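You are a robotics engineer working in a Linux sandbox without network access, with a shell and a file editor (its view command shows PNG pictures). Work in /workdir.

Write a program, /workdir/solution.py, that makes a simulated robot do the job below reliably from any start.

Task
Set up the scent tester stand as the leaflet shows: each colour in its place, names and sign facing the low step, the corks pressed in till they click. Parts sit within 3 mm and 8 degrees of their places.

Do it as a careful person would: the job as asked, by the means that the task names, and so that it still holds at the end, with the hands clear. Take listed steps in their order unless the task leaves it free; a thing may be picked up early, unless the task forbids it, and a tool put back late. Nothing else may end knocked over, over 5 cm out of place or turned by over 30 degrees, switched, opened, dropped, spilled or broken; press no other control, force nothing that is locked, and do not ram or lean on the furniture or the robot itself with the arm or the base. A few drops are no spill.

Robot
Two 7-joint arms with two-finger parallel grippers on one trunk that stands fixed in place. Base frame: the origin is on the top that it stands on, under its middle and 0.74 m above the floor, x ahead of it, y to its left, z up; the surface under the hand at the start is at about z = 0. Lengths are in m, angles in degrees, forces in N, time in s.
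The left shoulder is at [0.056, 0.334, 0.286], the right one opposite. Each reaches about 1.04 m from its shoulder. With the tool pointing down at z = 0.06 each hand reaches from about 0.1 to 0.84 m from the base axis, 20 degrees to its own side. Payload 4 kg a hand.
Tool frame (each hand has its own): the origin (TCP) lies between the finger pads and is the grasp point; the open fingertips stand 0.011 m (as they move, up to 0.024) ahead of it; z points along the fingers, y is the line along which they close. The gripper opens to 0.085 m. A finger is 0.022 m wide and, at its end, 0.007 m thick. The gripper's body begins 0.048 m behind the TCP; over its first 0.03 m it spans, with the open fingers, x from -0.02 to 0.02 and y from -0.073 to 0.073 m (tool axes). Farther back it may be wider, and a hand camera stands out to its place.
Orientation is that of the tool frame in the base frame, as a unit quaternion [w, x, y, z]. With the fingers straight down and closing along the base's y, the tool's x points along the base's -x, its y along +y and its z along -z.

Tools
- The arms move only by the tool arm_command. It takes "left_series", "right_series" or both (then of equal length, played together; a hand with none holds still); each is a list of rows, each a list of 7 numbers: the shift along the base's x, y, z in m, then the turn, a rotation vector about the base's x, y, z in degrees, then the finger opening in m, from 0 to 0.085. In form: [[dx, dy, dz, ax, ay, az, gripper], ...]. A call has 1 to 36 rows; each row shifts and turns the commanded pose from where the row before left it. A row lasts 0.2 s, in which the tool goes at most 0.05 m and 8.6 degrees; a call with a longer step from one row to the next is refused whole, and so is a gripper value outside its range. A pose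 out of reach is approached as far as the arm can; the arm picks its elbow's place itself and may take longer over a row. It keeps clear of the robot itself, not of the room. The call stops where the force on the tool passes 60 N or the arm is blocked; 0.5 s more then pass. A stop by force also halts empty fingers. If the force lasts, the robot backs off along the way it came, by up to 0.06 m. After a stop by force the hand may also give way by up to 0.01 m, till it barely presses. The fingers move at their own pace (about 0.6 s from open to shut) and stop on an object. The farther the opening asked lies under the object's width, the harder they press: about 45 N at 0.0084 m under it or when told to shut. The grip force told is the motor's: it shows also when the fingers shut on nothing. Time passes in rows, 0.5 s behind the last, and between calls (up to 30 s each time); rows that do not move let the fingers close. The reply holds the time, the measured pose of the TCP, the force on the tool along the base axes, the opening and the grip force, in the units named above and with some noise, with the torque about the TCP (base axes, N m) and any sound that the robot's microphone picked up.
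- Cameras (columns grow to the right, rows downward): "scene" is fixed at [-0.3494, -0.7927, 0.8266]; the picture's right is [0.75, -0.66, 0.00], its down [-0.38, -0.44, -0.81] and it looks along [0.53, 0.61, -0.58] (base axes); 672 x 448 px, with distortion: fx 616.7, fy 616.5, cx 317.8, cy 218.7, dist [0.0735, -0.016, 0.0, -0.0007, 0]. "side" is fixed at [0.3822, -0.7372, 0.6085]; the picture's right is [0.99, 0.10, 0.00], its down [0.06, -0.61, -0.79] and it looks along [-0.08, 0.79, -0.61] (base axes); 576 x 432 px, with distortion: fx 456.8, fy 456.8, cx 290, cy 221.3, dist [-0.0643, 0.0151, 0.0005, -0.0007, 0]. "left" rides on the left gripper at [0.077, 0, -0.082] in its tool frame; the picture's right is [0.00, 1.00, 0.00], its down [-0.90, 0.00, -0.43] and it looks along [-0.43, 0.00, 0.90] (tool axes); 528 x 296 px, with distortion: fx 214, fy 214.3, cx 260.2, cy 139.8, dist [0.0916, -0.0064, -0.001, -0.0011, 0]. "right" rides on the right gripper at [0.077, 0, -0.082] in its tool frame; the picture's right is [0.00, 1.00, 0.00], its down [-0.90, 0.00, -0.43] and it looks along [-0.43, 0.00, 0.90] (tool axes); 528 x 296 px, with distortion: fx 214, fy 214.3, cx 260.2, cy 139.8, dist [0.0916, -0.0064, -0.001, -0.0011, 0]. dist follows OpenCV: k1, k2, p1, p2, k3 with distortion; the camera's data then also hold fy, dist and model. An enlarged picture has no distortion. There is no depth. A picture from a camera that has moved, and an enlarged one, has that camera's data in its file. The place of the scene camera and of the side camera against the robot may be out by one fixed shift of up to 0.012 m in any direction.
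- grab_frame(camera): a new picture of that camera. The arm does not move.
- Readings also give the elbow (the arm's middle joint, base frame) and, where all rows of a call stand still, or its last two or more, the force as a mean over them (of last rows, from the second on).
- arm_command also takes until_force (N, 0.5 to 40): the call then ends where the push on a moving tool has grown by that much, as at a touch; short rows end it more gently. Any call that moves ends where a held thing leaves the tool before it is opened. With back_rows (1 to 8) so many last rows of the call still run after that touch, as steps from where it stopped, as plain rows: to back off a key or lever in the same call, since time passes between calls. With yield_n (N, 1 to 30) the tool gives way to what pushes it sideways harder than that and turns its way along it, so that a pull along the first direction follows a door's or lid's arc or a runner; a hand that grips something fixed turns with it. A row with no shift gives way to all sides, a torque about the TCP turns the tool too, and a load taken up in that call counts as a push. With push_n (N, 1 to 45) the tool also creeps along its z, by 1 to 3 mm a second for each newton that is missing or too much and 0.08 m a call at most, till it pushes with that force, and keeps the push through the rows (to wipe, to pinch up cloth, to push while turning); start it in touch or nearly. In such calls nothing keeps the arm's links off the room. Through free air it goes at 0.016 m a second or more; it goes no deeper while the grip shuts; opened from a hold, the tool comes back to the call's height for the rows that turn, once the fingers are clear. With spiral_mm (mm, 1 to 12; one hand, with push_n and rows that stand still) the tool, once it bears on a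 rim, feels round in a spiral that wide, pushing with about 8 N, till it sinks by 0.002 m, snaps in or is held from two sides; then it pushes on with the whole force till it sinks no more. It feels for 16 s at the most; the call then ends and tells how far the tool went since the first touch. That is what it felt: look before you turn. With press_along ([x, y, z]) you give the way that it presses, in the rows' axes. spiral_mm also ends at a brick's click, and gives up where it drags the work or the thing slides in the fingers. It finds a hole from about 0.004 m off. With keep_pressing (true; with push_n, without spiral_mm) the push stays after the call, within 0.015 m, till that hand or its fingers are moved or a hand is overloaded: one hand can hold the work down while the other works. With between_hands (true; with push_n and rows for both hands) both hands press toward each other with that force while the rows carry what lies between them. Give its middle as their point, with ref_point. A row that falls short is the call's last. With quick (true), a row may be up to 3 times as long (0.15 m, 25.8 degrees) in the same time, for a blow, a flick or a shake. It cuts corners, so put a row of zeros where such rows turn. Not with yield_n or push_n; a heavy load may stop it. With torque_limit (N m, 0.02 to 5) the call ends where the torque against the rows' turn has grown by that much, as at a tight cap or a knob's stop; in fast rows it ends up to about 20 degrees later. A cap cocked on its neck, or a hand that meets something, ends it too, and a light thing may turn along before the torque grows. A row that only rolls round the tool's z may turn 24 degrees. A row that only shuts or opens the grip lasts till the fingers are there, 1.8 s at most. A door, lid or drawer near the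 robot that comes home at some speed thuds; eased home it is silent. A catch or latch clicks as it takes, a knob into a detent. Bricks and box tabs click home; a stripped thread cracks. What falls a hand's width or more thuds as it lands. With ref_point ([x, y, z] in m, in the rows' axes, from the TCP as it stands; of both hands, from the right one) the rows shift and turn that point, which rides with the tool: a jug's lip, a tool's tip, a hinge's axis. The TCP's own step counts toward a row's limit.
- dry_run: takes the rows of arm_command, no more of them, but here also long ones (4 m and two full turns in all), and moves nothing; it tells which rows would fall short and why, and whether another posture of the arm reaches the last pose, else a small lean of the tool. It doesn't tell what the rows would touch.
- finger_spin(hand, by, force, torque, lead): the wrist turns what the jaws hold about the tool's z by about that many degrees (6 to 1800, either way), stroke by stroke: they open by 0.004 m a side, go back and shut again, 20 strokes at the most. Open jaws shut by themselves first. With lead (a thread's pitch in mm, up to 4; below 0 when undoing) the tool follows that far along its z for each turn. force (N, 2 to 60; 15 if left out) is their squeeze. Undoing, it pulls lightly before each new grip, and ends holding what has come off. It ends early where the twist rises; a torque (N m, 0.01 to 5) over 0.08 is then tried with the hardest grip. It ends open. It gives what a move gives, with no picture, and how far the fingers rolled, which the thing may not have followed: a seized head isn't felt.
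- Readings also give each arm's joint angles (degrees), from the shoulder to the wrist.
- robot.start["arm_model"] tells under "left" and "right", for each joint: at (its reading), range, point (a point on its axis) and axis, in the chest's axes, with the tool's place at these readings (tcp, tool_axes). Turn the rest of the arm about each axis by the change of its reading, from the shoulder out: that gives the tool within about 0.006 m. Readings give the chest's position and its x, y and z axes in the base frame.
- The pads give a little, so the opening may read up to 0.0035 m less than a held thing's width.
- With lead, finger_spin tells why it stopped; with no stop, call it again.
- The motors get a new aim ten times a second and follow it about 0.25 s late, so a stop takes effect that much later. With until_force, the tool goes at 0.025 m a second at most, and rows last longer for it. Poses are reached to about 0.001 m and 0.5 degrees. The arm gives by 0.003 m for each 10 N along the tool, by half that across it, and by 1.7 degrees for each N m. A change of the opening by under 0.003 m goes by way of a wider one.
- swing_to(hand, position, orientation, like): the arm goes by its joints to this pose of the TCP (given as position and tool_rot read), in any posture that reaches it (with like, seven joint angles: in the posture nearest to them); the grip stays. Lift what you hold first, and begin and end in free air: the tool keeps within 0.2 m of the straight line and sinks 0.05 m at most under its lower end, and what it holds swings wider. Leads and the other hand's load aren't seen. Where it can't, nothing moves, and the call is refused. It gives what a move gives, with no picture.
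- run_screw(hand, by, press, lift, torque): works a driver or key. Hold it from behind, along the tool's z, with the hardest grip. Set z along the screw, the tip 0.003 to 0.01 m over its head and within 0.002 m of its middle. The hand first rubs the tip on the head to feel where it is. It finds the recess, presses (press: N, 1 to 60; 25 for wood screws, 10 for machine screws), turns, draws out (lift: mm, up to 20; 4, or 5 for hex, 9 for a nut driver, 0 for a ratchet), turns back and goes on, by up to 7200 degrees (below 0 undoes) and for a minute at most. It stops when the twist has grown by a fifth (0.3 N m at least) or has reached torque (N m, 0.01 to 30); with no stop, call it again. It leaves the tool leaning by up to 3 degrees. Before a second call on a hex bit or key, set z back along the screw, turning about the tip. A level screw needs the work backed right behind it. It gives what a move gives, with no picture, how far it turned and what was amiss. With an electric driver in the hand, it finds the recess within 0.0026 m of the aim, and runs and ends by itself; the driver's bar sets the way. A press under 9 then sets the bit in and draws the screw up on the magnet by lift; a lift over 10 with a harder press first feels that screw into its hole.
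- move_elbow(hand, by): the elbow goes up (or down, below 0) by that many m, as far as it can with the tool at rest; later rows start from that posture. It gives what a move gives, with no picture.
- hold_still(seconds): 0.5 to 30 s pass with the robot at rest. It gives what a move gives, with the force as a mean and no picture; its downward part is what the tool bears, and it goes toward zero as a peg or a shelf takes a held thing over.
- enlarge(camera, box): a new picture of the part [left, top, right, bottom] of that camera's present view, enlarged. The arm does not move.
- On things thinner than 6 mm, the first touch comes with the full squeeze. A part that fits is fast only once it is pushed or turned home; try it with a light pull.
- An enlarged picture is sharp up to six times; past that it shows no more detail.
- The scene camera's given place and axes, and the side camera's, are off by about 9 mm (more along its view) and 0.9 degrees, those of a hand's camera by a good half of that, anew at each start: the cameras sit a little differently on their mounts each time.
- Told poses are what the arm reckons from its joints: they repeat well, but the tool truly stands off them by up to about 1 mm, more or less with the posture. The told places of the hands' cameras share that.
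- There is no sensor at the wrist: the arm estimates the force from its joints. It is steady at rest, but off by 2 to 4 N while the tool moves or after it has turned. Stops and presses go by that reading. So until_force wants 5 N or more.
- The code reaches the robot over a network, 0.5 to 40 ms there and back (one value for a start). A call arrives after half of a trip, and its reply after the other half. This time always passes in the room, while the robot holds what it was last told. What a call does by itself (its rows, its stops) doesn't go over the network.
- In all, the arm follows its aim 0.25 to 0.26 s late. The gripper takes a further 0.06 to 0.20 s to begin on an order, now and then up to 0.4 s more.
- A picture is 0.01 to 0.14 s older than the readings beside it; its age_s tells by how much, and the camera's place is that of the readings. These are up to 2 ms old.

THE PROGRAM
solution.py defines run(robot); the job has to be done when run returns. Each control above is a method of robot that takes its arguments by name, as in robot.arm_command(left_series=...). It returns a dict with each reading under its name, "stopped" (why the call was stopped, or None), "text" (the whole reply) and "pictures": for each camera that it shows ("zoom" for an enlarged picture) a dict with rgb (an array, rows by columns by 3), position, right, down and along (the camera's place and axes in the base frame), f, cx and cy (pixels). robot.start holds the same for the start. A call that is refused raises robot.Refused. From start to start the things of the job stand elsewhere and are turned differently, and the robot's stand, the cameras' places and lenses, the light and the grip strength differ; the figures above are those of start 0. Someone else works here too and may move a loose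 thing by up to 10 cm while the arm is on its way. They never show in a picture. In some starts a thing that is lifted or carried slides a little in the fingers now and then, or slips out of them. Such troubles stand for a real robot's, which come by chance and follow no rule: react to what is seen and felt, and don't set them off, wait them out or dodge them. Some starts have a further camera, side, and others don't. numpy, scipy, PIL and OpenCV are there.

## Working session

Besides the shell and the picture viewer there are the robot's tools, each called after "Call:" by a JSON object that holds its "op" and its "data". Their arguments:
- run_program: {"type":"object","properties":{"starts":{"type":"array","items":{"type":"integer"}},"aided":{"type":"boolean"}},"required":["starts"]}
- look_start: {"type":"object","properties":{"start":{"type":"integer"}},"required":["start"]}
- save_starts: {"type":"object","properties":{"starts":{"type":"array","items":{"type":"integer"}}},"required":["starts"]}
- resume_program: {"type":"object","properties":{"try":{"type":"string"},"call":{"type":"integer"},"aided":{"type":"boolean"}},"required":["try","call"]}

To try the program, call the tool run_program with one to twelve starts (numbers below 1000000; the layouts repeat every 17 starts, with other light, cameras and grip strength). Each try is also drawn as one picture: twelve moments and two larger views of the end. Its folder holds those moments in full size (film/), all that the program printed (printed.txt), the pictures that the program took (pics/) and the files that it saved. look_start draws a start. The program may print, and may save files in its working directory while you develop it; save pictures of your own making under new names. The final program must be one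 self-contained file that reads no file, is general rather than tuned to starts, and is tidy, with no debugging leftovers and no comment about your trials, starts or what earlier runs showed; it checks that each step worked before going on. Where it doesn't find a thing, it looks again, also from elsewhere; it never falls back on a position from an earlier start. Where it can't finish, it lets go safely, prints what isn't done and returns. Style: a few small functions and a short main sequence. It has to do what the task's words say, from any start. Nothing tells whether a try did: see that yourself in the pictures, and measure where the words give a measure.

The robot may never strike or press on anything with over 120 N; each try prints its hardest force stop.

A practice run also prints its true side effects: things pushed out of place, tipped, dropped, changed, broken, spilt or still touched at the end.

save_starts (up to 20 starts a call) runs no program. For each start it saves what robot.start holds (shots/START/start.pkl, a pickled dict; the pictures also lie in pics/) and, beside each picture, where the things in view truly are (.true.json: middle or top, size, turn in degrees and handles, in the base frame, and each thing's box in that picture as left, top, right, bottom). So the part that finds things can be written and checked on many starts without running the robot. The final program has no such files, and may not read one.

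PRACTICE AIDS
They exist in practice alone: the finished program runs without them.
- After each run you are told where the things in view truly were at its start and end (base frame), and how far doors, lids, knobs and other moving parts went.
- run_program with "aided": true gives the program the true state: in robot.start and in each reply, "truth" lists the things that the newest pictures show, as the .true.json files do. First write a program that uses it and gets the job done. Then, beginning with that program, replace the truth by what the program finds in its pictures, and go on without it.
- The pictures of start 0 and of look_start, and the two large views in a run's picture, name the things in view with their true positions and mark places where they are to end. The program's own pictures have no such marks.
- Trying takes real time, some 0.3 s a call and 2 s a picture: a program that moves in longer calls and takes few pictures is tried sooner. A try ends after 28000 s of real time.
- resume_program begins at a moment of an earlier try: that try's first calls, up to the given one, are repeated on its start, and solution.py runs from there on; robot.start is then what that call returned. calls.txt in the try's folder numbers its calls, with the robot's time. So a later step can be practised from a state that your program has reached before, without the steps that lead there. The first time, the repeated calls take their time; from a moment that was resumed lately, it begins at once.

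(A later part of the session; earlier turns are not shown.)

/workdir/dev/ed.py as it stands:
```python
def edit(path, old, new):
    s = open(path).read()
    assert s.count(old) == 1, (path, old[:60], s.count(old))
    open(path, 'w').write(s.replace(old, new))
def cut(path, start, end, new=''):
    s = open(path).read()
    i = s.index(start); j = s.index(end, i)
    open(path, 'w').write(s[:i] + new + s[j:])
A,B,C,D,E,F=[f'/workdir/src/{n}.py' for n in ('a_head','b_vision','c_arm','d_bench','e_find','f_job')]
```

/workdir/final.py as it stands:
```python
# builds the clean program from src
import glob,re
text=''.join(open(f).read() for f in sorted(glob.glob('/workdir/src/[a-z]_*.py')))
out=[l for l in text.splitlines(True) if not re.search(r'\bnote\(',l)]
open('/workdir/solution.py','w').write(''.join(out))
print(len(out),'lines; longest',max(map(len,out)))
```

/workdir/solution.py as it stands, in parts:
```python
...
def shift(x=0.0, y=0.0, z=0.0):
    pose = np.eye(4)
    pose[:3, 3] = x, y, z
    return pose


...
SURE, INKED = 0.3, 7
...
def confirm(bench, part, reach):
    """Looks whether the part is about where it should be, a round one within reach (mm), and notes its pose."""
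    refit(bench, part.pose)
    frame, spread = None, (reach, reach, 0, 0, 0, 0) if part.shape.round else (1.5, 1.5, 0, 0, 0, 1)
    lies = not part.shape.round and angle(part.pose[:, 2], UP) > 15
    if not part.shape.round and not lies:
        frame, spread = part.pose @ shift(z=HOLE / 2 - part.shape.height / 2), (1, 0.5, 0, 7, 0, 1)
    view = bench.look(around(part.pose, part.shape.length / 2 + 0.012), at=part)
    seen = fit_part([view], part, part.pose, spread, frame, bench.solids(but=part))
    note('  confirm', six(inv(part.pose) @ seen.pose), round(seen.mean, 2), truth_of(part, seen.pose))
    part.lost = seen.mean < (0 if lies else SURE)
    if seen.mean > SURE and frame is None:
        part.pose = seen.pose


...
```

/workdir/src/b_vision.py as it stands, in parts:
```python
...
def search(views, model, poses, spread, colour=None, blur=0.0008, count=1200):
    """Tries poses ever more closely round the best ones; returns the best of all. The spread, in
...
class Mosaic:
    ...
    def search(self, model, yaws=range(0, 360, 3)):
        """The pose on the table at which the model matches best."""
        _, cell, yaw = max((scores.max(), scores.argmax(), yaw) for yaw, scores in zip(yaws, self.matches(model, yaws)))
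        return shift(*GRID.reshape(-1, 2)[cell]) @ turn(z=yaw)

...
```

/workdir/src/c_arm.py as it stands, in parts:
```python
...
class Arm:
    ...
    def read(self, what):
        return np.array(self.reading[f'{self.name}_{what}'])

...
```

Call:
{"op": "run_program", "data": {"starts": [155,109,139,123,106,101], "aided": true}}

```text
start 155: the program ran to its end; ended at 1236 s after 660 calls; force stops 0; side effects: none; picture: runs/028_start155/film.png
truly, at the start (base frame, m): stepped tester block middle [0.271, 0.124, 0.023], turned 5.0 degrees; red scent tester middle [0.163, -0.15, 0.019], turned 4.0 degrees; red name plaque middle [0.275, 0.288, 0.023], turned -83.0 degrees; blue scent tester middle [0.071, 0.215, 0.019], turned -9.0 degrees; blue name plaque middle [0.321, 0.355, 0.023], turned -83.0 degrees; green scent tester middle [-0.027, -0.126, 0.019], turned 54.0 degrees; green name plaque middle [0.259, 0.407, 0.023], turned -83.0 degrees; yellow scent tester middle [0.201, -0.034, 0.019], turned 0.0 degrees; yellow name plaque middle [0.329, 0.295, 0.023], turned -83.0 degrees; black scent tester middle [0.549, -0.249, 0.019], turned 66.0 degrees; black name plaque middle [0.267, 0.347, 0.023], turned -83.0 degrees; purple scent tester middle [0.289, -0.058, 0.019], turned 142.0 degrees; purple name plaque middle [0.314, 0.414, 0.023], turned -83.0 degrees; tester sign middle [0.376, 0.362, 0.051], turned -83.0 degrees; steel shaker middle [0.06, 0.085, 0.024], turned -175.0 degrees; tester cork middle [0.1, 0.023, 0.01], turned -96.0 degrees
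truly, at the end (base frame, m): stepped tester block middle [0.271, 0.124, 0.023], turned 5.0 degrees; red scent tester middle [0.175, 0.159, 0.055], turned -36.0 degrees; red name plaque middle [0.177, 0.119, 0.053], turned 5.0 degrees; blue scent tester middle [0.237, 0.164, 0.055], turned -34.0 degrees; blue name plaque middle [0.239, 0.125, 0.053], turned 5.0 degrees; green scent tester middle [0.298, 0.17, 0.055], turned 104.0 degrees; green name plaque middle [0.302, 0.13, 0.053], turned 5.0 degrees; yellow scent tester middle [0.359, 0.174, 0.055], turned 40.0 degrees; yellow name plaque middle [0.363, 0.134, 0.053], turned 5.0 degrees; black scent tester middle [0.196, 0.077, 0.031], turned 101.0 degrees; black name plaque middle [0.2, 0.037, 0.029], turned 5.0 degrees; purple scent tester middle [0.352, 0.09, 0.031], turned 147.0 degrees; purple name plaque middle [0.355, 0.049, 0.029], turned 5.0 degrees; tester sign middle [0.264, 0.204, 0.081], turned 5.0 degrees; steel shaker middle [0.275, 0.078, 0.036], turned 160.0 degrees; tester cork middle [0.175, 0.159, 0.077], turned -91.0 degrees

start 109: the program ran to its end; ended at 884 s after 563 calls; force stops 0; side effects: none; picture: runs/028_start109/film.png
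truly, at the start (base frame, m): stepped tester block middle [0.336, 0.133, 0.023], turned -92.0 degrees; red scent tester middle [0.456, -0.091, 0.019], turned -83.0 degrees; red name plaque middle [0.377, 0.348, 0.023], turned -96.0 degrees; blue scent tester middle [0.145, 0.113, 0.019], turned -56.0 degrees; blue name plaque middle [0.438, 0.402, 0.023], turned -96.0 degrees; green scent tester middle [0.483, 0.068, 0.019], turned 50.0 degrees; green name plaque middle [0.389, 0.467, 0.023], turned -96.0 degrees; yellow scent tester middle [0.297, -0.126, 0.019], turned 117.0 degrees; yellow name plaque middle [0.432, 0.342, 0.023], turned -96.0 degrees; black scent tester middle [0.281, -0.24, 0.019], turned 63.0 degrees; black name plaque middle [0.383, 0.407, 0.023], turned -96.0 degrees; purple scent tester middle [0.29, -0.056, 0.019], turned 92.0 degrees; purple name plaque middle [0.444, 0.462, 0.023], turned -96.0 degrees; tester sign middle [0.492, 0.397, 0.051], turned -96.0 degrees; steel shaker middle [0.164, 0.309, 0.024], turned -118.0 degrees; tester cork middle [0.102, -0.128, 0.01], turned -149.0 degrees
truly, at the end (base frame, m): stepped tester block middle [0.336, 0.133, 0.023], turned -92.0 degrees; red scent tester middle [0.383, 0.225, 0.055], turned -40.0 degrees; red name plaque middle [0.342, 0.226, 0.053], turned -93.0 degrees; blue scent tester middle [0.38, 0.162, 0.055], turned -103.0 degrees; blue name plaque middle [0.34, 0.163, 0.053], turned -92.0 degrees; green scent tester middle [0.378, 0.1, 0.055], turned 63.0 degrees; green name plaque middle [0.338, 0.101, 0.053], turned -92.0 degrees; yellow scent tester middle [0.375, 0.038, 0.055], turned 130.0 degrees; yellow name plaque middle [0.336, 0.04, 0.053], turned -92.0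 degrees; black scent tester middle [0.298, 0.212, 0.031], turned 120.0 degrees; black name plaque middle [0.258, 0.214, 0.029], turned -93.0 degrees; purple scent tester middle [0.292, 0.057, 0.031], turned 119.0 degrees; purple name plaque middle [0.253, 0.058, 0.029], turned -92.0 degrees; tester sign middle [0.417, 0.129, 0.081], turned -92.0 degrees; steel shaker middle [0.29, 0.134, 0.036], turned -150.0 degrees; tester cork middle [0.375, 0.038, 0.077], turned -106.0 degrees

start 139: the program ran to its end; ended at 992 s after 595 calls; force stops 0; side effects: none; picture: runs/028_start139/film.png
truly, at the start (base frame, m): stepped tester block middle [0.38, 0.032, 0.023], turned 0.0 degrees; red scent tester middle [0.443, -0.38, 0.019], turned -104.0 degrees; red name plaque middle [0.286, 0.218, 0.023], turned -100.0 degrees; blue scent tester middle [0.447, -0.201, 0.019], turned -86.0 degrees; blue name plaque middle [0.351, 0.267, 0.023], turned -100.0 degrees; green scent tester middle [0.194, -0.158, 0.019], turned 60.0 degrees; green name plaque middle [0.308, 0.336, 0.023], turned -100.0 degrees; yellow scent tester middle [0.139, -0.263, 0.019], turned -97.0 degrees; yellow name plaque middle [0.34, 0.208, 0.023], turned -100.0 degrees; black scent tester middle [0.665, -0.354, 0.019], turned 20.0 degrees; black name plaque middle [0.297, 0.277, 0.023], turned -100.0 degrees; purple scent tester middle [0.342, -0.17, 0.019], turned -164.0 degrees; purple name plaque middle [0.362, 0.326, 0.023], turned -100.0 degrees; tester sign middle [0.405, 0.257, 0.051], turned -100.0 degrees; steel shaker middle [0.181, 0.076, 0.024], turned 98.0 degrees; tester cork middle [0.39, -0.1, 0.01], turned -104.0 degrees
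truly, at the end (base frame, m): stepped tester block middle [0.38, 0.032, 0.023], turned 0.0 degrees; red scent tester middle [0.287, 0.075, 0.055], turned -29.0 degrees; red name plaque middle [0.287, 0.035, 0.053], turned 0.0 degrees; blue scent tester middle [0.349, 0.075, 0.055], turned -56.0 degrees; blue name plaque middle [0.349, 0.035, 0.053], turned 0.0 degrees; green scent tester middle [0.411, 0.075, 0.055], turned 75.0 degrees; green name plaque middle [0.412, 0.035, 0.053], turned 0.0 degrees; yellow scent tester middle [0.473, 0.075, 0.055], turned -37.0 degrees; yellow name plaque middle [0.473, 0.035, 0.053], turned 0.0 degrees; black scent tester middle [0.302, -0.009, 0.031], turned 65.0 degrees; black name plaque middle [0.303, -0.049, 0.029], turned 0.0 degrees; purple scent tester middle [0.458, -0.009, 0.031], turned -149.0 degrees; purple name plaque middle [0.457, -0.049, 0.029], turned 0.0 degrees; tester sign middle [0.38, 0.113, 0.081], turned 0.0 degrees; steel shaker middle [0.379, -0.014, 0.036], turned 113.0 degrees; tester cork middle [0.287, 0.075, 0.077], turned -75.0 degrees

start 123: the program ran to its end; ended at 1100 s after 629 calls; force stops 0; side effects: none; picture: runs/028_start123/film.png
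truly, at the start (base frame, m): stepped tester block middle [0.382, 0.095, 0.023], turned -174.0 degrees; red scent tester middle [0.212, -0.065, 0.019], turned -123.0 degrees; red name plaque middle [0.342, 0.302, 0.023], turned -85.0 degrees; blue scent tester middle [0.592, -0.282, 0.019], turned 87.0 degrees; blue name plaque middle [0.391, 0.366, 0.023], turned -85.0 degrees; green scent tester middle [0.285, -0.269, 0.019], turned 56.0 degrees; green name plaque middle [0.331, 0.421, 0.023], turned -85.0 degrees; yellow scent tester middle [0.1, -0.19, 0.019], turned 97.0 degrees; yellow name plaque middle [0.397, 0.307, 0.023], turned -85.0 degrees; black scent tester middle [0.145, 0.006, 0.019], turned 16.0 degrees; black name plaque middle [0.336, 0.361, 0.023], turned -85.0 degrees; purple scent tester middle [0.433, -0.133, 0.019], turned -110.0 degrees; purple name plaque middle [0.386, 0.426, 0.023], turned -85.0 degrees; tester sign middle [0.446, 0.372, 0.051], turned -85.0 degrees; steel shaker middle [0.229, 0.323, 0.024], turned -165.0 degrees; tester cork middle [0.483, -0.378, 0.01], turned -13.0 degrees
truly, at the end (base frame, m): stepped tester block middle [0.382, 0.095, 0.023], turned -174.0 degrees; red scent tester middle [0.478, 0.062, 0.055], turned -29.0 degrees; red name plaque middle [0.475, 0.102, 0.053], turned -174.0 degrees; blue scent tester middle [0.417, 0.056, 0.055], turned 85.0 degrees; blue name plaque middle [0.413, 0.095, 0.053], turned -174.0 degrees; green scent tester middle [0.356, 0.049, 0.055], turned 77.0 degrees; green name plaque middle [0.351, 0.088, 0.053], turned -174.0 degrees; yellow scent tester middle [0.294, 0.042, 0.055], turned 88.0 degrees; yellow name plaque middle [0.289, 0.082, 0.053], turned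 -174.0 degrees; black scent tester middle [0.455, 0.144, 0.031], turned 97.0 degrees; black name plaque middle [0.45, 0.183, 0.029], turned -174.0 degrees; purple scent tester middle [0.3, 0.128, 0.031], turned -89.0 degrees; purple name plaque middle [0.295, 0.167, 0.029], turned -174.0 degrees; tester sign middle [0.39, 0.015, 0.081], turned -174.0 degrees; steel shaker middle [0.377, 0.141, 0.036], turned -174.0 degrees; tester cork middle [0.3, 0.128, 0.053], turned 54.0 degrees

start 106: the program ran to its end; ended at 1333 s after 699 calls; force stops 0; side effects: none; picture: runs/028_start106/film.png
truly, at the start (base frame, m): stepped tester block middle [0.382, 0.095, 0.023], turned -174.0 degrees; red scent tester middle [0.212, -0.065, 0.019], turned -123.0 degrees; red name plaque middle [0.342, 0.302, 0.023], turned -85.0 degrees; blue scent tester middle [0.592, -0.282, 0.019], turned 87.0 degrees; blue name plaque middle [0.391, 0.366, 0.023], turned -85.0 degrees; green scent tester middle [0.285, -0.269, 0.019], turned 56.0 degrees; green name plaque middle [0.331, 0.421, 0.023], turned -85.0 degrees; yellow scent tester middle [0.1, -0.19, 0.019], turned 97.0 degrees; yellow name plaque middle [0.397, 0.307, 0.023], turned -85.0 degrees; black scent tester middle [0.145, 0.006, 0.019], turned 16.0 degrees; black name plaque middle [0.336, 0.361, 0.023], turned -85.0 degrees; purple scent tester middle [0.433, -0.133, 0.019], turned -110.0 degrees; purple name plaque middle [0.386, 0.426, 0.023], turned -85.0 degrees; tester sign middle [0.446, 0.372, 0.051], turned -85.0 degrees; steel shaker middle [0.229, 0.323, 0.024], turned -165.0 degrees; tester cork middle [0.483, -0.378, 0.01], turned -13.0 degrees
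truly, at the end (base frame, m): stepped tester block middle [0.382, 0.095, 0.023], turned -174.0 degrees; red scent tester middle [0.479, 0.063, 0.055], turned -27.0 degrees; red name plaque middle [0.475, 0.102, 0.053], turned -174.0 degrees; blue scent tester middle [0.418, 0.056, 0.055], turned 151.0 degrees; blue name plaque middle [0.413, 0.096, 0.053], turned -174.0 degrees; green scent tester middle [0.356, 0.049, 0.055], turned 76.0 degrees; green name plaque middle [0.351, 0.088, 0.053], turned -174.0 degrees; yellow scent tester middle [0.295, 0.042, 0.055], turned 88.0 degrees; yellow name plaque middle [0.29, 0.082, 0.053], turned -174.0 degrees; black scent tester middle [0.454, 0.144, 0.031], turned 93.0 degrees; black name plaque middle [0.451, 0.184, 0.029], turned -174.0 degrees; purple scent tester middle [0.3, 0.127, 0.031], turned -89.0 degrees; purple name plaque middle [0.295, 0.167, 0.029], turned -174.0 degrees; tester sign middle [0.391, 0.014, 0.081], turned -174.0 degrees; steel shaker middle [0.377, 0.142, 0.036], turned -174.0 degrees; tester cork middle [0.3, 0.127, 0.053], turned 53.0 degrees

start 101: the program ran to its end; ended at 852 s after 557 calls; force stops 0; side effects: none; picture: runs/028_start101/film.png
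truly, at the start (base frame, m): stepped tester block middle [0.328, 0.135, 0.023], turned -92.0 degrees; red scent tester middle [0.305, -0.316, 0.019], turned -77.0 degrees; red name plaque middle [0.354, 0.379, 0.023], turned -92.0 degrees; blue scent tester middle [0.089, -0.021, 0.019], turned 127.0 degrees; blue name plaque middle [0.41, 0.437, 0.023], turned -92.0 degrees; green scent tester middle [0.423, -0.315, 0.019], turned 50.0 degrees; green name plaque middle [0.357, 0.499, 0.023], turned -92.0 degrees; yellow scent tester middle [0.479, -0.028, 0.019], turned 68.0 degrees; yellow name plaque middle [0.408, 0.377, 0.023], turned -92.0 degrees; black scent tester middle [0.197, -0.067, 0.019], turned 79.0 degrees; black name plaque middle [0.355, 0.439, 0.023], turned -92.0 degrees; purple scent tester middle [0.157, -0.171, 0.019], turned -140.0 degrees; purple name plaque middle [0.412, 0.497, 0.023], turned -92.0 degrees; tester sign middle [0.465, 0.435, 0.051], turned -92.0 degrees; steel shaker middle [0.139, 0.47, 0.024], turned -139.0 degrees; tester cork middle [0.561, -0.23, 0.01], turned -96.0 degrees
truly, at the end (base frame, m): stepped tester block middle [0.328, 0.135, 0.023], turned -92.0 degrees; red scent tester middle [0.375, 0.227, 0.055], turned -4.0 degrees; red name plaque middle [0.334, 0.229, 0.053], turned -92.0 degrees; blue scent tester middle [0.372, 0.165, 0.055], turned 125.0 degrees; blue name plaque middle [0.332, 0.166, 0.053], turned -92.0 degrees; green scent tester middle [0.37, 0.103, 0.055], turned 78.0 degrees; green name plaque middle [0.33, 0.104, 0.053], turned -92.0 degrees; yellow scent tester middle [0.368, 0.041, 0.055], turned 81.0 degrees; yellow name plaque middle [0.328, 0.043, 0.053], turned -92.0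 degrees; black scent tester middle [0.291, 0.214, 0.031], turned 47.0 degrees; black name plaque middle [0.25, 0.217, 0.029], turned -92.0 degrees; purple scent tester middle [0.285, 0.059, 0.031], turned -83.0 degrees; purple name plaque middle [0.244, 0.06, 0.029], turned -92.0 degrees; tester sign middle [0.409, 0.133, 0.081], turned -92.0 degrees; steel shaker middle [0.281, 0.137, 0.036], turned -36.0 degrees; tester cork middle [0.285, 0.059, 0.053], turned -52.0 degrees
```

```bash
cd /workdir; cat runs/028_*/printed.txt; for d in runs/028_*; do echo "--- $d"; grep -E "calib|colours|rack .*leaflet|LOST" $d/log.txt | cut -c1-200 | sed 's/\[.*\] 0\./ 0./' ; python3 - $d <<'E'
import sys,re
t=open(sys.argv[1]+'/log.txt').read()
for name,pat in (('confirm',r'confirm \[.*?\] (-?[\d.]+)'),('in hand',r'in hand \[.*?\] (-?[\d.]+)'),('refit',r'refit \w+ \[.*?\] (-?[\d.]+)')):
    print(name,sorted(map(float,re.findall(pat,t)))[:6],end='; ')
print('snaps',len(re.findall(r"(stop|press|spiral) .*'snap'",t)))
E
grep -E "TROUBLE|rough|press|spiral \[|settled|REFUSED|STOP (the held|.*force)" $d/log.txt | cut -c1-170; done
```

```text
--- runs/028_start101
28 calib left 4  0.96 [328.25 135.3    0.   -92.14]
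55 calib right 4  0.96 [328.8  135.64   0.   -92.05]
55 rack  0.88 leaflet [536.64 144.38   0.   -89.64]
55   colours {'red': 1.0, 'black': 0.95, 'green': 0.92, 'yellow': 1.0, 'blue': 1.0, 'purple': 1.0}
55   colours {'yellow': 1.0, 'red': 1.0, 'blue': 1.0, 'black': 0.97, 'purple': 1.0, 'green': 1.0}
confirm [0.51, 0.53, 0.56, 0.6, 0.6, 0.61]; in hand [0.48, 0.5, 0.51, 0.53, 0.53, 0.54]; refit [0.69, 0.73, 0.73, 0.74, 0.75, 0.76]; snaps 6
515   settled [408.92 133.24  81.5   -0.     0.   -92.17]  | T [-0.1  0.2  0.5] tilt 0/0 yaw -92/-92.0
555   settled [408.82 133.39  81.21  -0.     0.   -92.14]  | T [-0.2  0.4  0.2] tilt 0/0 yaw -92/-92.0
--- runs/028_start106
28 calib left 4  0.94 [ 381.63   95.26    0.   -173.9 ]
55 calib right 4 [-1.2655 -5.9153 10.8    -0.3049  0.0043  0.9746 -0.2507  0.6297 -0.1654] 1.0 [ 381.95   94.66    0.   -174.07]
55 rack  0.86 leaflet [536.83  80.57   0.   -89.92]
55   colours {'red': 0.35, 'black': 0.23, 'green': 1.0, 'yellow': 1.0, 'blue': 1.0, 'purple': 1.0}
55   colours {'yellow': 0.99, 'red': 1.0, 'purple': 1.0, 'blue': 1.0, 'black': 0.74, 'green': 1.0}
confirm [-0.24, 0.42, 0.43, 0.5, 0.56, 0.57]; in hand [0.31, 0.48, 0.51, 0.53, 0.53, 0.54]; refit [0.67, 0.68, 0.69, 0.73, 0.74, 0.74]; snaps 6
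65 TROUBLE the fingers are empty ([0.34, 0.3, 0.028], -83.0, 16)
97   rough [ 340.1   300.47   27.85 -114.25 -128.57  -22.26] 197 0.45 | T [ 0.1  0.5 -0.1] tilt 164/16 yaw 98/-83.0
110   settled [340.4  300.56  28.27  16.29   5.89 -83.31]  | T [0.4 0.6 0.3] tilt 16/16 yaw -83/-83.0
189 TROUBLE the fingers are empty ([0.398, 0.306, 0.028], -85.0, 15)
217   rough [397.94 306.9   26.93  -9.16   4.41  94.24] 167 0.37 | T [-0.1  0.9 -1.1] tilt 9/15 yaw 94/-85.0
230   settled [397.43 305.87  28.49 -10.85 -11.93 -84.39]  | T [-0.6 -0.1  0.5] tilt 15/15 yaw -85/-85.0
374   rough [ 236.55 -230.09   19.     -0.      0.    108.42] 544 0.75 | T [ 0.6 -0.1 -0. ] tilt 0/0
387   settled [ 236.18 -230.14   19.     -0.      0.     80.9 ]  | T [ 0.2 -0.1  0. ] tilt 0/0
658   settled [ 390.42   14.42   81.49   -0.     -0.   -173.93]  | T [-0.6  0.4  0.5] tilt 0/0 yaw -174/-174.0
697   settled [ 390.59   13.87   81.33   -0.      0.   -174.11]  | T [-0.4 -0.1  0.3] tilt 0/0 yaw -174/-174.0
--- runs/028_start109
28 calib left 4  0.98 [335.57 133.3    0.   -92.28]
55 calib right 4  0.99 [335.86 132.86   0.   -92.29]
55 rack  0.85 leaflet [535.94 129.77   0.   -89.8 ]
55   colours {'red': 1.0, 'black': 0.6, 'green': 1.0, 'yellow': 1.0, 'blue': 1.0, 'purple': 1.0}
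55   colours {'yellow': 1.0, 'red': 1.0, 'black': 0.99, 'purple': 1.0, 'blue': 1.0, 'green': 1.0}
confirm [0.54, 0.59, 0.6, 0.61, 0.64, 0.65]; in hand [0.49, 0.5, 0.51, 0.52, 0.53, 0.53]; refit [0.71, 0.72, 0.72, 0.75, 0.75, 0.78]; snaps 6
518   settled [416.08 129.98  81.17  -0.    -0.   -92.34]  | T [-0.9  1.   0.2] tilt 0/0 yaw -92/-92.0
561   settled [416.07 129.88  81.    -0.    -0.   -92.38]  | T [-0.9  0.9  0. ] tilt 0/0 yaw -92/-92.0
--- runs/028_start123
28 calib left 4  0.98 [ 382.17   95.21    0.   -173.82]
55 calib right 4  0.98 [ 382.21   95.09    0.   -173.84]
55 rack  0.86 leaflet [536.92  80.43   0.   -89.93]
55   colours {'red': 0.57, 'black': 0.4, 'green': 1.0, 'yellow': 1.0, 'blue': 1.0, 'purple': 1.0}
55   colours {'yellow': 1.0, 'red': 1.0, 'blue': 1.0, 'purple': 1.0, 'green': 0.9, 'black': 0.67}
confirm [-0.25, 0.43, 0.45, 0.54, 0.55, 0.59]; in hand [0.39, 0.41, 0.48, 0.49, 0.53, 0.53]; refit [0.75, 0.75, 0.76, 0.76, 0.76, 0.77]; snaps 6
182   settled [ 450.55  183.69   29.66   -0.     -0.   -173.56]  | T [0.6 0.7 0.7] tilt 0/0 yaw -174/-174.0
248   rough [ 510.19 -320.3    19.      0.      0.    147.65] 517 0.71 | T [ 0.2 -0.3  0. ] tilt 0/0
261   settled [ 510.14 -320.15   19.     -0.      0.   -163.65]  | T [ 0.1 -0.1  0. ] tilt 0/0
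555   settled [ 390.08   19.04   81.57    0.57  -10.21 -173.54]  | T [0.1 0.  0.6] tilt 7/7 yaw -174/-174.0
588   settled [ 389.89   14.6    81.55   -0.      0.   -173.84]  | T [-0.1 -0.4  0.5] tilt 0/0 yaw -174/-174.0
627   settled [ 390.     14.59   81.44   -0.     -0.   -173.93]  | T [-0.  -0.4  0.4] tilt 0/0 yaw -174/-174.0
--- runs/028_start139
28 calib left 4  0.98 [379.97  30.87   0.     0.11]
55 calib right 4  0.97 [379.89  31.74   0.    -0.11]
55 rack  0.86 leaflet [536.   -20.68   0.   -90.02]
55   colours {'red': 0.8, 'black': 0.27, 'green': 0.75, 'yellow': 1.0, 'blue': 1.0, 'purple': 0.97}
55   colours {'yellow': 1.0, 'red': 1.0, 'blue': 1.0, 'purple': 1.0, 'black': 0.99, 'green': 1.0}
confirm [0.48, 0.51, 0.53, 0.56, 0.57, 0.61]; in hand [0.39, 0.49, 0.49, 0.51, 0.53, 0.54]; refit [0.71, 0.75, 0.79, 0.79, 0.79, 0.8]; snaps 6
72   #72 arm_com r {'push_n': 10, 'spiral_mm': 2.5, 'press_along': [0, 0, -1]} t=145.2 p=[0.291, 0.0351, 0.0843] F=[-0.3, 0.2, -0.9] w=0.005 g=18.2 STOP stopped in row 3 
72   spiral [4.1 0.2 2.2] []
90   settled [284.65  35.43  58.73   0.09  15.34  -0.05]  | T [0.6 0.4 0.7] tilt 15/16 yaw 0/0.0
555   settled [380.38 112.33  81.3   -0.    -0.     0.2 ]  | T [ 0.4 -0.7  0.3] tilt 0/0 yaw 0/0.0
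593   settled [380.32 112.39  81.13  -0.    -0.     0.19]  | T [ 0.3 -0.6  0.1] tilt 0/0 yaw 0/0.0
--- runs/028_start155
28 calib left 4  0.98 [270.64 124.06   0.     4.76]
55 calib right 4  0.98 [270.63 123.7    0.     4.76]
55 rack  0.92 leaflet [431.23 143.23   0.   -88.64]
55   colours {'red': 0.83, 'black': 0.46, 'green': 1.0, 'yellow': 1.0, 'blue': 1.0, 'purple': 1.0}
55   colours {'yellow': 0.82, 'red': 0.94, 'purple': 1.0, 'blue': 1.0, 'green': 1.0, 'black': 0.98}
confirm [0.23, 0.48, 0.57, 0.64, 0.65, 0.65]; in hand [0.32, 0.33, 0.43, 0.43, 0.49, 0.52]; refit [0.71, 0.71, 0.73, 0.73, 0.73, 0.74]; snaps 6
407 TROUBLE the fingers are empty ([0.175, 0.159, 0.077], -91.0, 0)
423   rough [ 466.28 -174.15    9.5     0.      0.    -72.57] 398 0.75 
436   settled [ 466.71 -174.24    9.5    -0.      0.   -170.51]  
520   rough [196.83  78.08  57.05  36.28  15.02 -98.12] 324 0.67 
533   settled [196.94  78.47  57.77 -12.1  -48.   144.95]  
614   settled [263.69 204.36  81.5    0.     0.     5.06]  | T [-0.3  0.4  0.5] tilt 0/0 yaw 5/5.0
658   settled [263.66 204.5   81.73   0.    -0.     5.1 ]  | T [-0.3  0.5  0.7] tilt 0/0 yaw 5/5.0
```

```bash
cd /workdir && awk '/== cork black/,/== cork purple/' runs/028_start155/log.txt | cut -c1-250; echo; awk '/== plaque red/,/== plaque blue/' runs/028_start139/log.txt | cut -c1-250;  awk '/== plaque black/,/== plaque purple/' runs/028_start123/log.txt | cut -c1-250; grep -E "#(6[0-9]|7[0-6]) " runs/028_start139/full.txt | cut -c1-200
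```

```text
485 == cork black
485   plan left 5.6 grip [  2.56   0.    24.09 179.01  -0.   -18.82] w 0.032 tilt 12 goal seat
489   confirm [0.74 0.16 0.   0.   0.   0.  ] 0.74 
497   refit block [-0.08  0.44 -0.04] 0.8
499   in hand [-7.85  0.21  7.11 -0.   -4.5  -0.  ] 0.32 
501   stop 0.5 []
505   refit block [-0.02 -0.22 -0.01] 0.8
507   confirm [-1.07 -0.69  0.    0.    0.   -0.  ] 0.23 
520   rough [196.83  78.08  57.05  36.28  15.02 -98.12] 324 0.67 
533   close [196.94  78.47  57.77   8.32 -40.77  96.51] 315 0.66 next [(314, 0), (313, 0), (158, 37), (158, 37), (155, 37)]
533   settled [196.94  78.47  57.77 -12.1  -48.   144.95]  
533   plan left 7.9 grip [ -2.56   0.    24.09 179.01   0.    18.82] w 0.032 tilt 25 goal seat
537   refit block [ 0.27 -0.06 -0.12] 0.84
539   confirm [ 0.26  0.51  0.38 -0.   -0.    0.  ] 0.77 
547   refit block [0.1  0.07 0.1 ] 0.87
549   in hand [0.17 0.06 0.92 0.   0.37 0.  ] 0.53 
551   stop 0.8 ['snap']
555   refit block [-0.39  0.26  0.12] 0.86
557   confirm [-0.72 -0.3   0.   -0.   -0.   -0.  ] 0.65 
557 == cork purple

55 == plaque red
55   plan right 3.5 grip [  0.     0.    29.09 180.     0.     0.  ] w 0.005 tilt 0 goal seat
59   refit rack [-0.79 -0.48  0.04] 0.71
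61   confirm [-1.61 -0.31 -0.   -0.76 -0.    0.36] 0.78 | T [-0.4  0.1 -0. ] tilt 1/0 yaw -100/-100.0
69   refit block [ 0.04 -0.02 -0.02] 0.99
71   stop 8.9 []
72   MOVED red name plaque [0.285, 0.035, 0.062] 0.0 4 -> [0.288, 0.035, 0.058] 0.0 14
72   #72 arm_com r {'push_n': 10, 'spiral_mm': 2.5, 'press_along': [0, 0, -1]} t=145.2 p=[0.291, 0.0351, 0.0843] F=[-0.3, 0.2, -0.9] w=0.005 g=18.2 STOP stopped in row 3 (right hand): it sank and bears again, or is held from two sides; the commanded 
72   spiral [4.1 0.2 2.2] []
73   MOVED red name plaque [0.288, 0.035, 0.058] 0.0 14 -> [0.284, 0.036, 0.059] 0.0 14
77   refit block [-0.04 -0.4  -0.03] 0.95
90   close [284.65  35.43  58.73  24.01  -0.14 178.34] 263 0.61 next [(263, 180), (262, 180), (155, 91), (139, 165), (139, 15)]
90   inks [31.3, 2.9, 2.0, 2.6]
90   settled [284.65  35.43  58.73   0.09  15.34  -0.05]  | T [0.6 0.4 0.7] tilt 15/16 yaw 0/0.0
90   plan right 2.8 grip [ -0.    -0.    23.09   0.   180.     0.  ] w 0.005 tilt 15 goal seat
94   refit block [0.32 0.31 0.01] 0.97
96   confirm [-0.06 -0.26 -0.02  0.07 -0.   -0.25] 0.75 | T [0.9 0.5 0.7] tilt 15/16 yaw 0/0.0
100   MOVED red name plaque [0.284, 0.035, 0.058] 0.0 16 -> [0.285, 0.035, 0.119] 0.0 16
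104   refit block [-0.    0.13  0.04] 0.95
106   stop 0.8 []
110   refit block [-0.11  0.15 -0.  ] 0.93
112   confirm [ 0.35  0.54 -0.01  0.18 -0.   -0.22] 0.72 | T [ 0.1  0.3 -0. ] tilt 0/0 yaw 0/0.0
112 == plaque blue
148 == plaque black
148   plan left 2.3 grip [ -0.    -0.    29.09   0.   180.     0.  ] w 0.005 tilt 0 goal seat
152   refit rack [-0.39 -0.52 -0.21] 0.92
154   confirm [ 1.08  0.03  0.   -0.41  0.    0.74] 0.64 | T [-0.4 -0.3  0. ] tilt 0/0 yaw -84/-84.0
163   refit block [-0.    0.01  0.12] 0.94
165   stop 3.5 []
169   refit block [ 0.26  0.07 -0.03] 0.94
182   close [ 450.55  183.69   29.66   -0.     -0.   -173.56] 235 0.47 next [(235, 180), (213, 180), (183, 3), (118, 91), (28, 90)]
182   inks [29.5, 2.7, 3.8, 8.4]
182   settled [ 450.55  183.69   29.66   -0.     -0.   -173.56]  | T [0.6 0.7 0.7] tilt 0/0 yaw -174/-174.0
182 == plaque purple
  #61 enlarge r {'box': [156, 78, 364, 194]}  
  #62 arm_com r {'until_force': 10} t=123.9 p=[0.2858, 0.2159, 0.0916] F=[-1.5, -0.9, 0.6] w=0.0116 g=0.0  
  #63 arm_com r {'until_force': 8} t=126.7 p=[0.2857, 0.2163, 0.0524] F=[-0.2, 0.6, -1.4] w=0.0116 g=0.1  
  #64 arm_com r  t=127.6 p=[0.2857, 0.2162, 0.053] F=[0.4, 1.0, -0.7] w=0.005 g=18.6  
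  #65 arm_com r  t=130.1 p=[0.2858, 0.2161, 0.1128] F=[1.4, 1.5, -1.5] w=0.005 g=18.7  
  #66 swing_t r  t=136.2 p=[0.2867, 0.0351, 0.1423] F=[-0.3, -1.3, -0.9] w=0.005 g=18.6  
  #67 arm_com r {'until_force': 10} t=137.7 p=[0.2872, 0.0351, 0.1167] F=[1.2, -0.5, 0.1] w=0.005 g=19.2  
  #69 enlarge r {'box': [81, 39, 448, 245]}  
  #70 arm_com r {'until_force': 10} t=140.1 p=[0.2867, 0.0351, 0.1034] F=[-0.5, 0.6, 0.6] w=0.005 g=18.2  
  #71 arm_com r {'until_force': 8} t=142.6 p=[0.2873, 0.0345, 0.091] F=[-0.4, -0.4, 0.7] w=0.005 g=18.9 STOP stopped in row 10 (right hand): the force on the tool changed by as much as was asked; the 
  #72 arm_com r {'push_n': 10, 'spiral_mm': 2.5, 'press_along': [0, 0, -1]} t=145.2 p=[0.291, 0.0351, 0.0843] F=[-0.3, 0.2, -0.9] w=0.005 g=18.2 STOP stopped in row 3 (right hand): it sank and bears a
  #73 arm_com r {'until_force': 6} t=146.7 p=[0.2874, 0.0355, 0.0852] F=[1.3, 0.4, 3.0] w=0.005 g=18.4  
  #74 arm_com r  t=147.7 p=[0.2866, 0.0353, 0.084] F=[-1.2, 0.0, -0.9] w=0.0119 g=0.0  
  #75 arm_com r  t=149.0 p=[0.2869, 0.0353, 0.1448] F=[0.3, 1.0, 1.3] w=0.0119 g=0.1  
```

```bash
cd /workdir && python3 - <<'E'
import glob,re,numpy as np
rows=[]
for d in sorted(glob.glob('runs/023_*')+glob.glob('runs/028_*')+glob.glob('runs/021_*')):
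    t=open(d+'/log.txt').read()
    for sec in re.split(r'\n\d+ == ',t)[1:]:
        if not sec.startswith(('plaque','sign')): continue
        m=re.search(r'plan (\w+) .*?goal seat\n.*?refit rack \[(.*?)\].*?\n\d+ +confirm \[(.*?)\] ([\d.]+) \| T \[(.*?)\] tilt \d+/\d+ yaw (-?\d+).*?stop (-?[\d.]+)',sec,re.S)
        if not m: continue
        c=np.array(m[3].split(),float); T=np.array(m[5].split(),float); y=np.radians(float(m[6])); ex=T[0]*np.cos(y)+T[1]*np.sin(y)
        rows.append((d[5:8],sec.split()[0],m[1],c[0],ex,ex-c[0],float(m[7])))
for run in ('021','023','028'):
  for kind in ('plaque','sign'):
    r=[x for x in rows if x[0]==run and x[1]==kind]; a=np.array([x[3:] for x in r])
    print(run,kind,len(r),'rms dx %.2f; rms error seen %.2f, prior %.2f'%tuple(np.sqrt((a[:,:3]**2).mean(0))),'rim hits',[(x[2][0],float(x[3]),round(float(x[4]),1),round(float(x[5]),1),x[6]) for x in r if x[6]>2.5])
E
```

```text
021 plaque 23 rms dx 1.03; rms error seen 0.49, prior 0.93 rim hits [('l', 2.1, 0.4, -1.7, 10.0), ('r', -1.79, -0.5, 1.3, 7.7), ('l', -0.42, -0.4, -0.0, 3.8)]
021 sign 4 rms dx 0.62; rms error seen 0.37, prior 0.68 rim hits []
023 plaque 23 rms dx 1.08; rms error seen 0.59, prior 1.00 rim hits [('r', -1.76, -1.1, 0.7, 3.2), ('r', 1.76, 0.4, -1.4, 8.0), ('r', 1.68, 0.2, -1.5, 11.1), ('r', 1.17, 0.1, -1.1, 12.2), ('r', 0.79, -0.1, -0.9, 6.7)]
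023 sign 4 rms dx 0.45; rms error seen 0.66, prior 0.67 rim hits []
028 plaque 36 rms dx 1.08; rms error seen 0.52, prior 0.87 rim hits [('l', 1.08, 0.3, -0.8, 3.5), ('r', -1.61, -0.0, 1.6, 8.9)]
028 sign 6 rms dx 0.65; rms error seen 0.48, prior 0.47 rim hits [('l', -0.35, -0.2, 0.2, 5.2)]
```

```bash
cd /workdir && python3 - <<'E'
exec(open('dev/ed.py').read())
edit(E,'''    if seen.mean > SURE and frame is None:
        part.pose = seen.pose
''','''    if seen.mean > SURE:
        # Of a standing plate, only the shift along its length is taken: the fingers set the rest right.
        part.pose = seen.pose if frame is None else part.pose @ shift((inv(part.pose) @ seen.pose)[0, 3])
''')
E
python3 final.py && python3 -m py_compile solution.py && cp solution.py dev/sol_v3.py && sed -n '/^def confirm/,/^def fallen/p' solution.py
```

```text
1457 lines; longest 121
def confirm(bench, part, reach):
    """Looks whether the part is about where it should be, a round one within reach (mm), and notes its pose."""
    refit(bench, part.pose)
    frame, spread = None, (reach, reach, 0, 0, 0, 0) if part.shape.round else (1.5, 1.5, 0, 0, 0, 1)
    lies = not part.shape.round and angle(part.pose[:, 2], UP) > 15
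    if not part.shape.round and not lies:
        frame, spread = part.pose @ shift(z=HOLE / 2 - part.shape.height / 2), (1, 0.5, 0, 7, 0, 1)
    view = bench.look(around(part.pose, part.shape.length / 2 + 0.012), at=part)
    seen = fit_part([view], part, part.pose, spread, frame, bench.solids(but=part))
    part.lost = seen.mean < (0 if lies else SURE)
    if seen.mean > SURE:
        # Of a standing plate, only the shift along its length is taken: the fingers set the rest right.
        part.pose = seen.pose if frame is None else part.pose @ shift((inv(part.pose) @ seen.pose)[0, 3])


def fallen_poses(bench, part, spot, spread, count):
```

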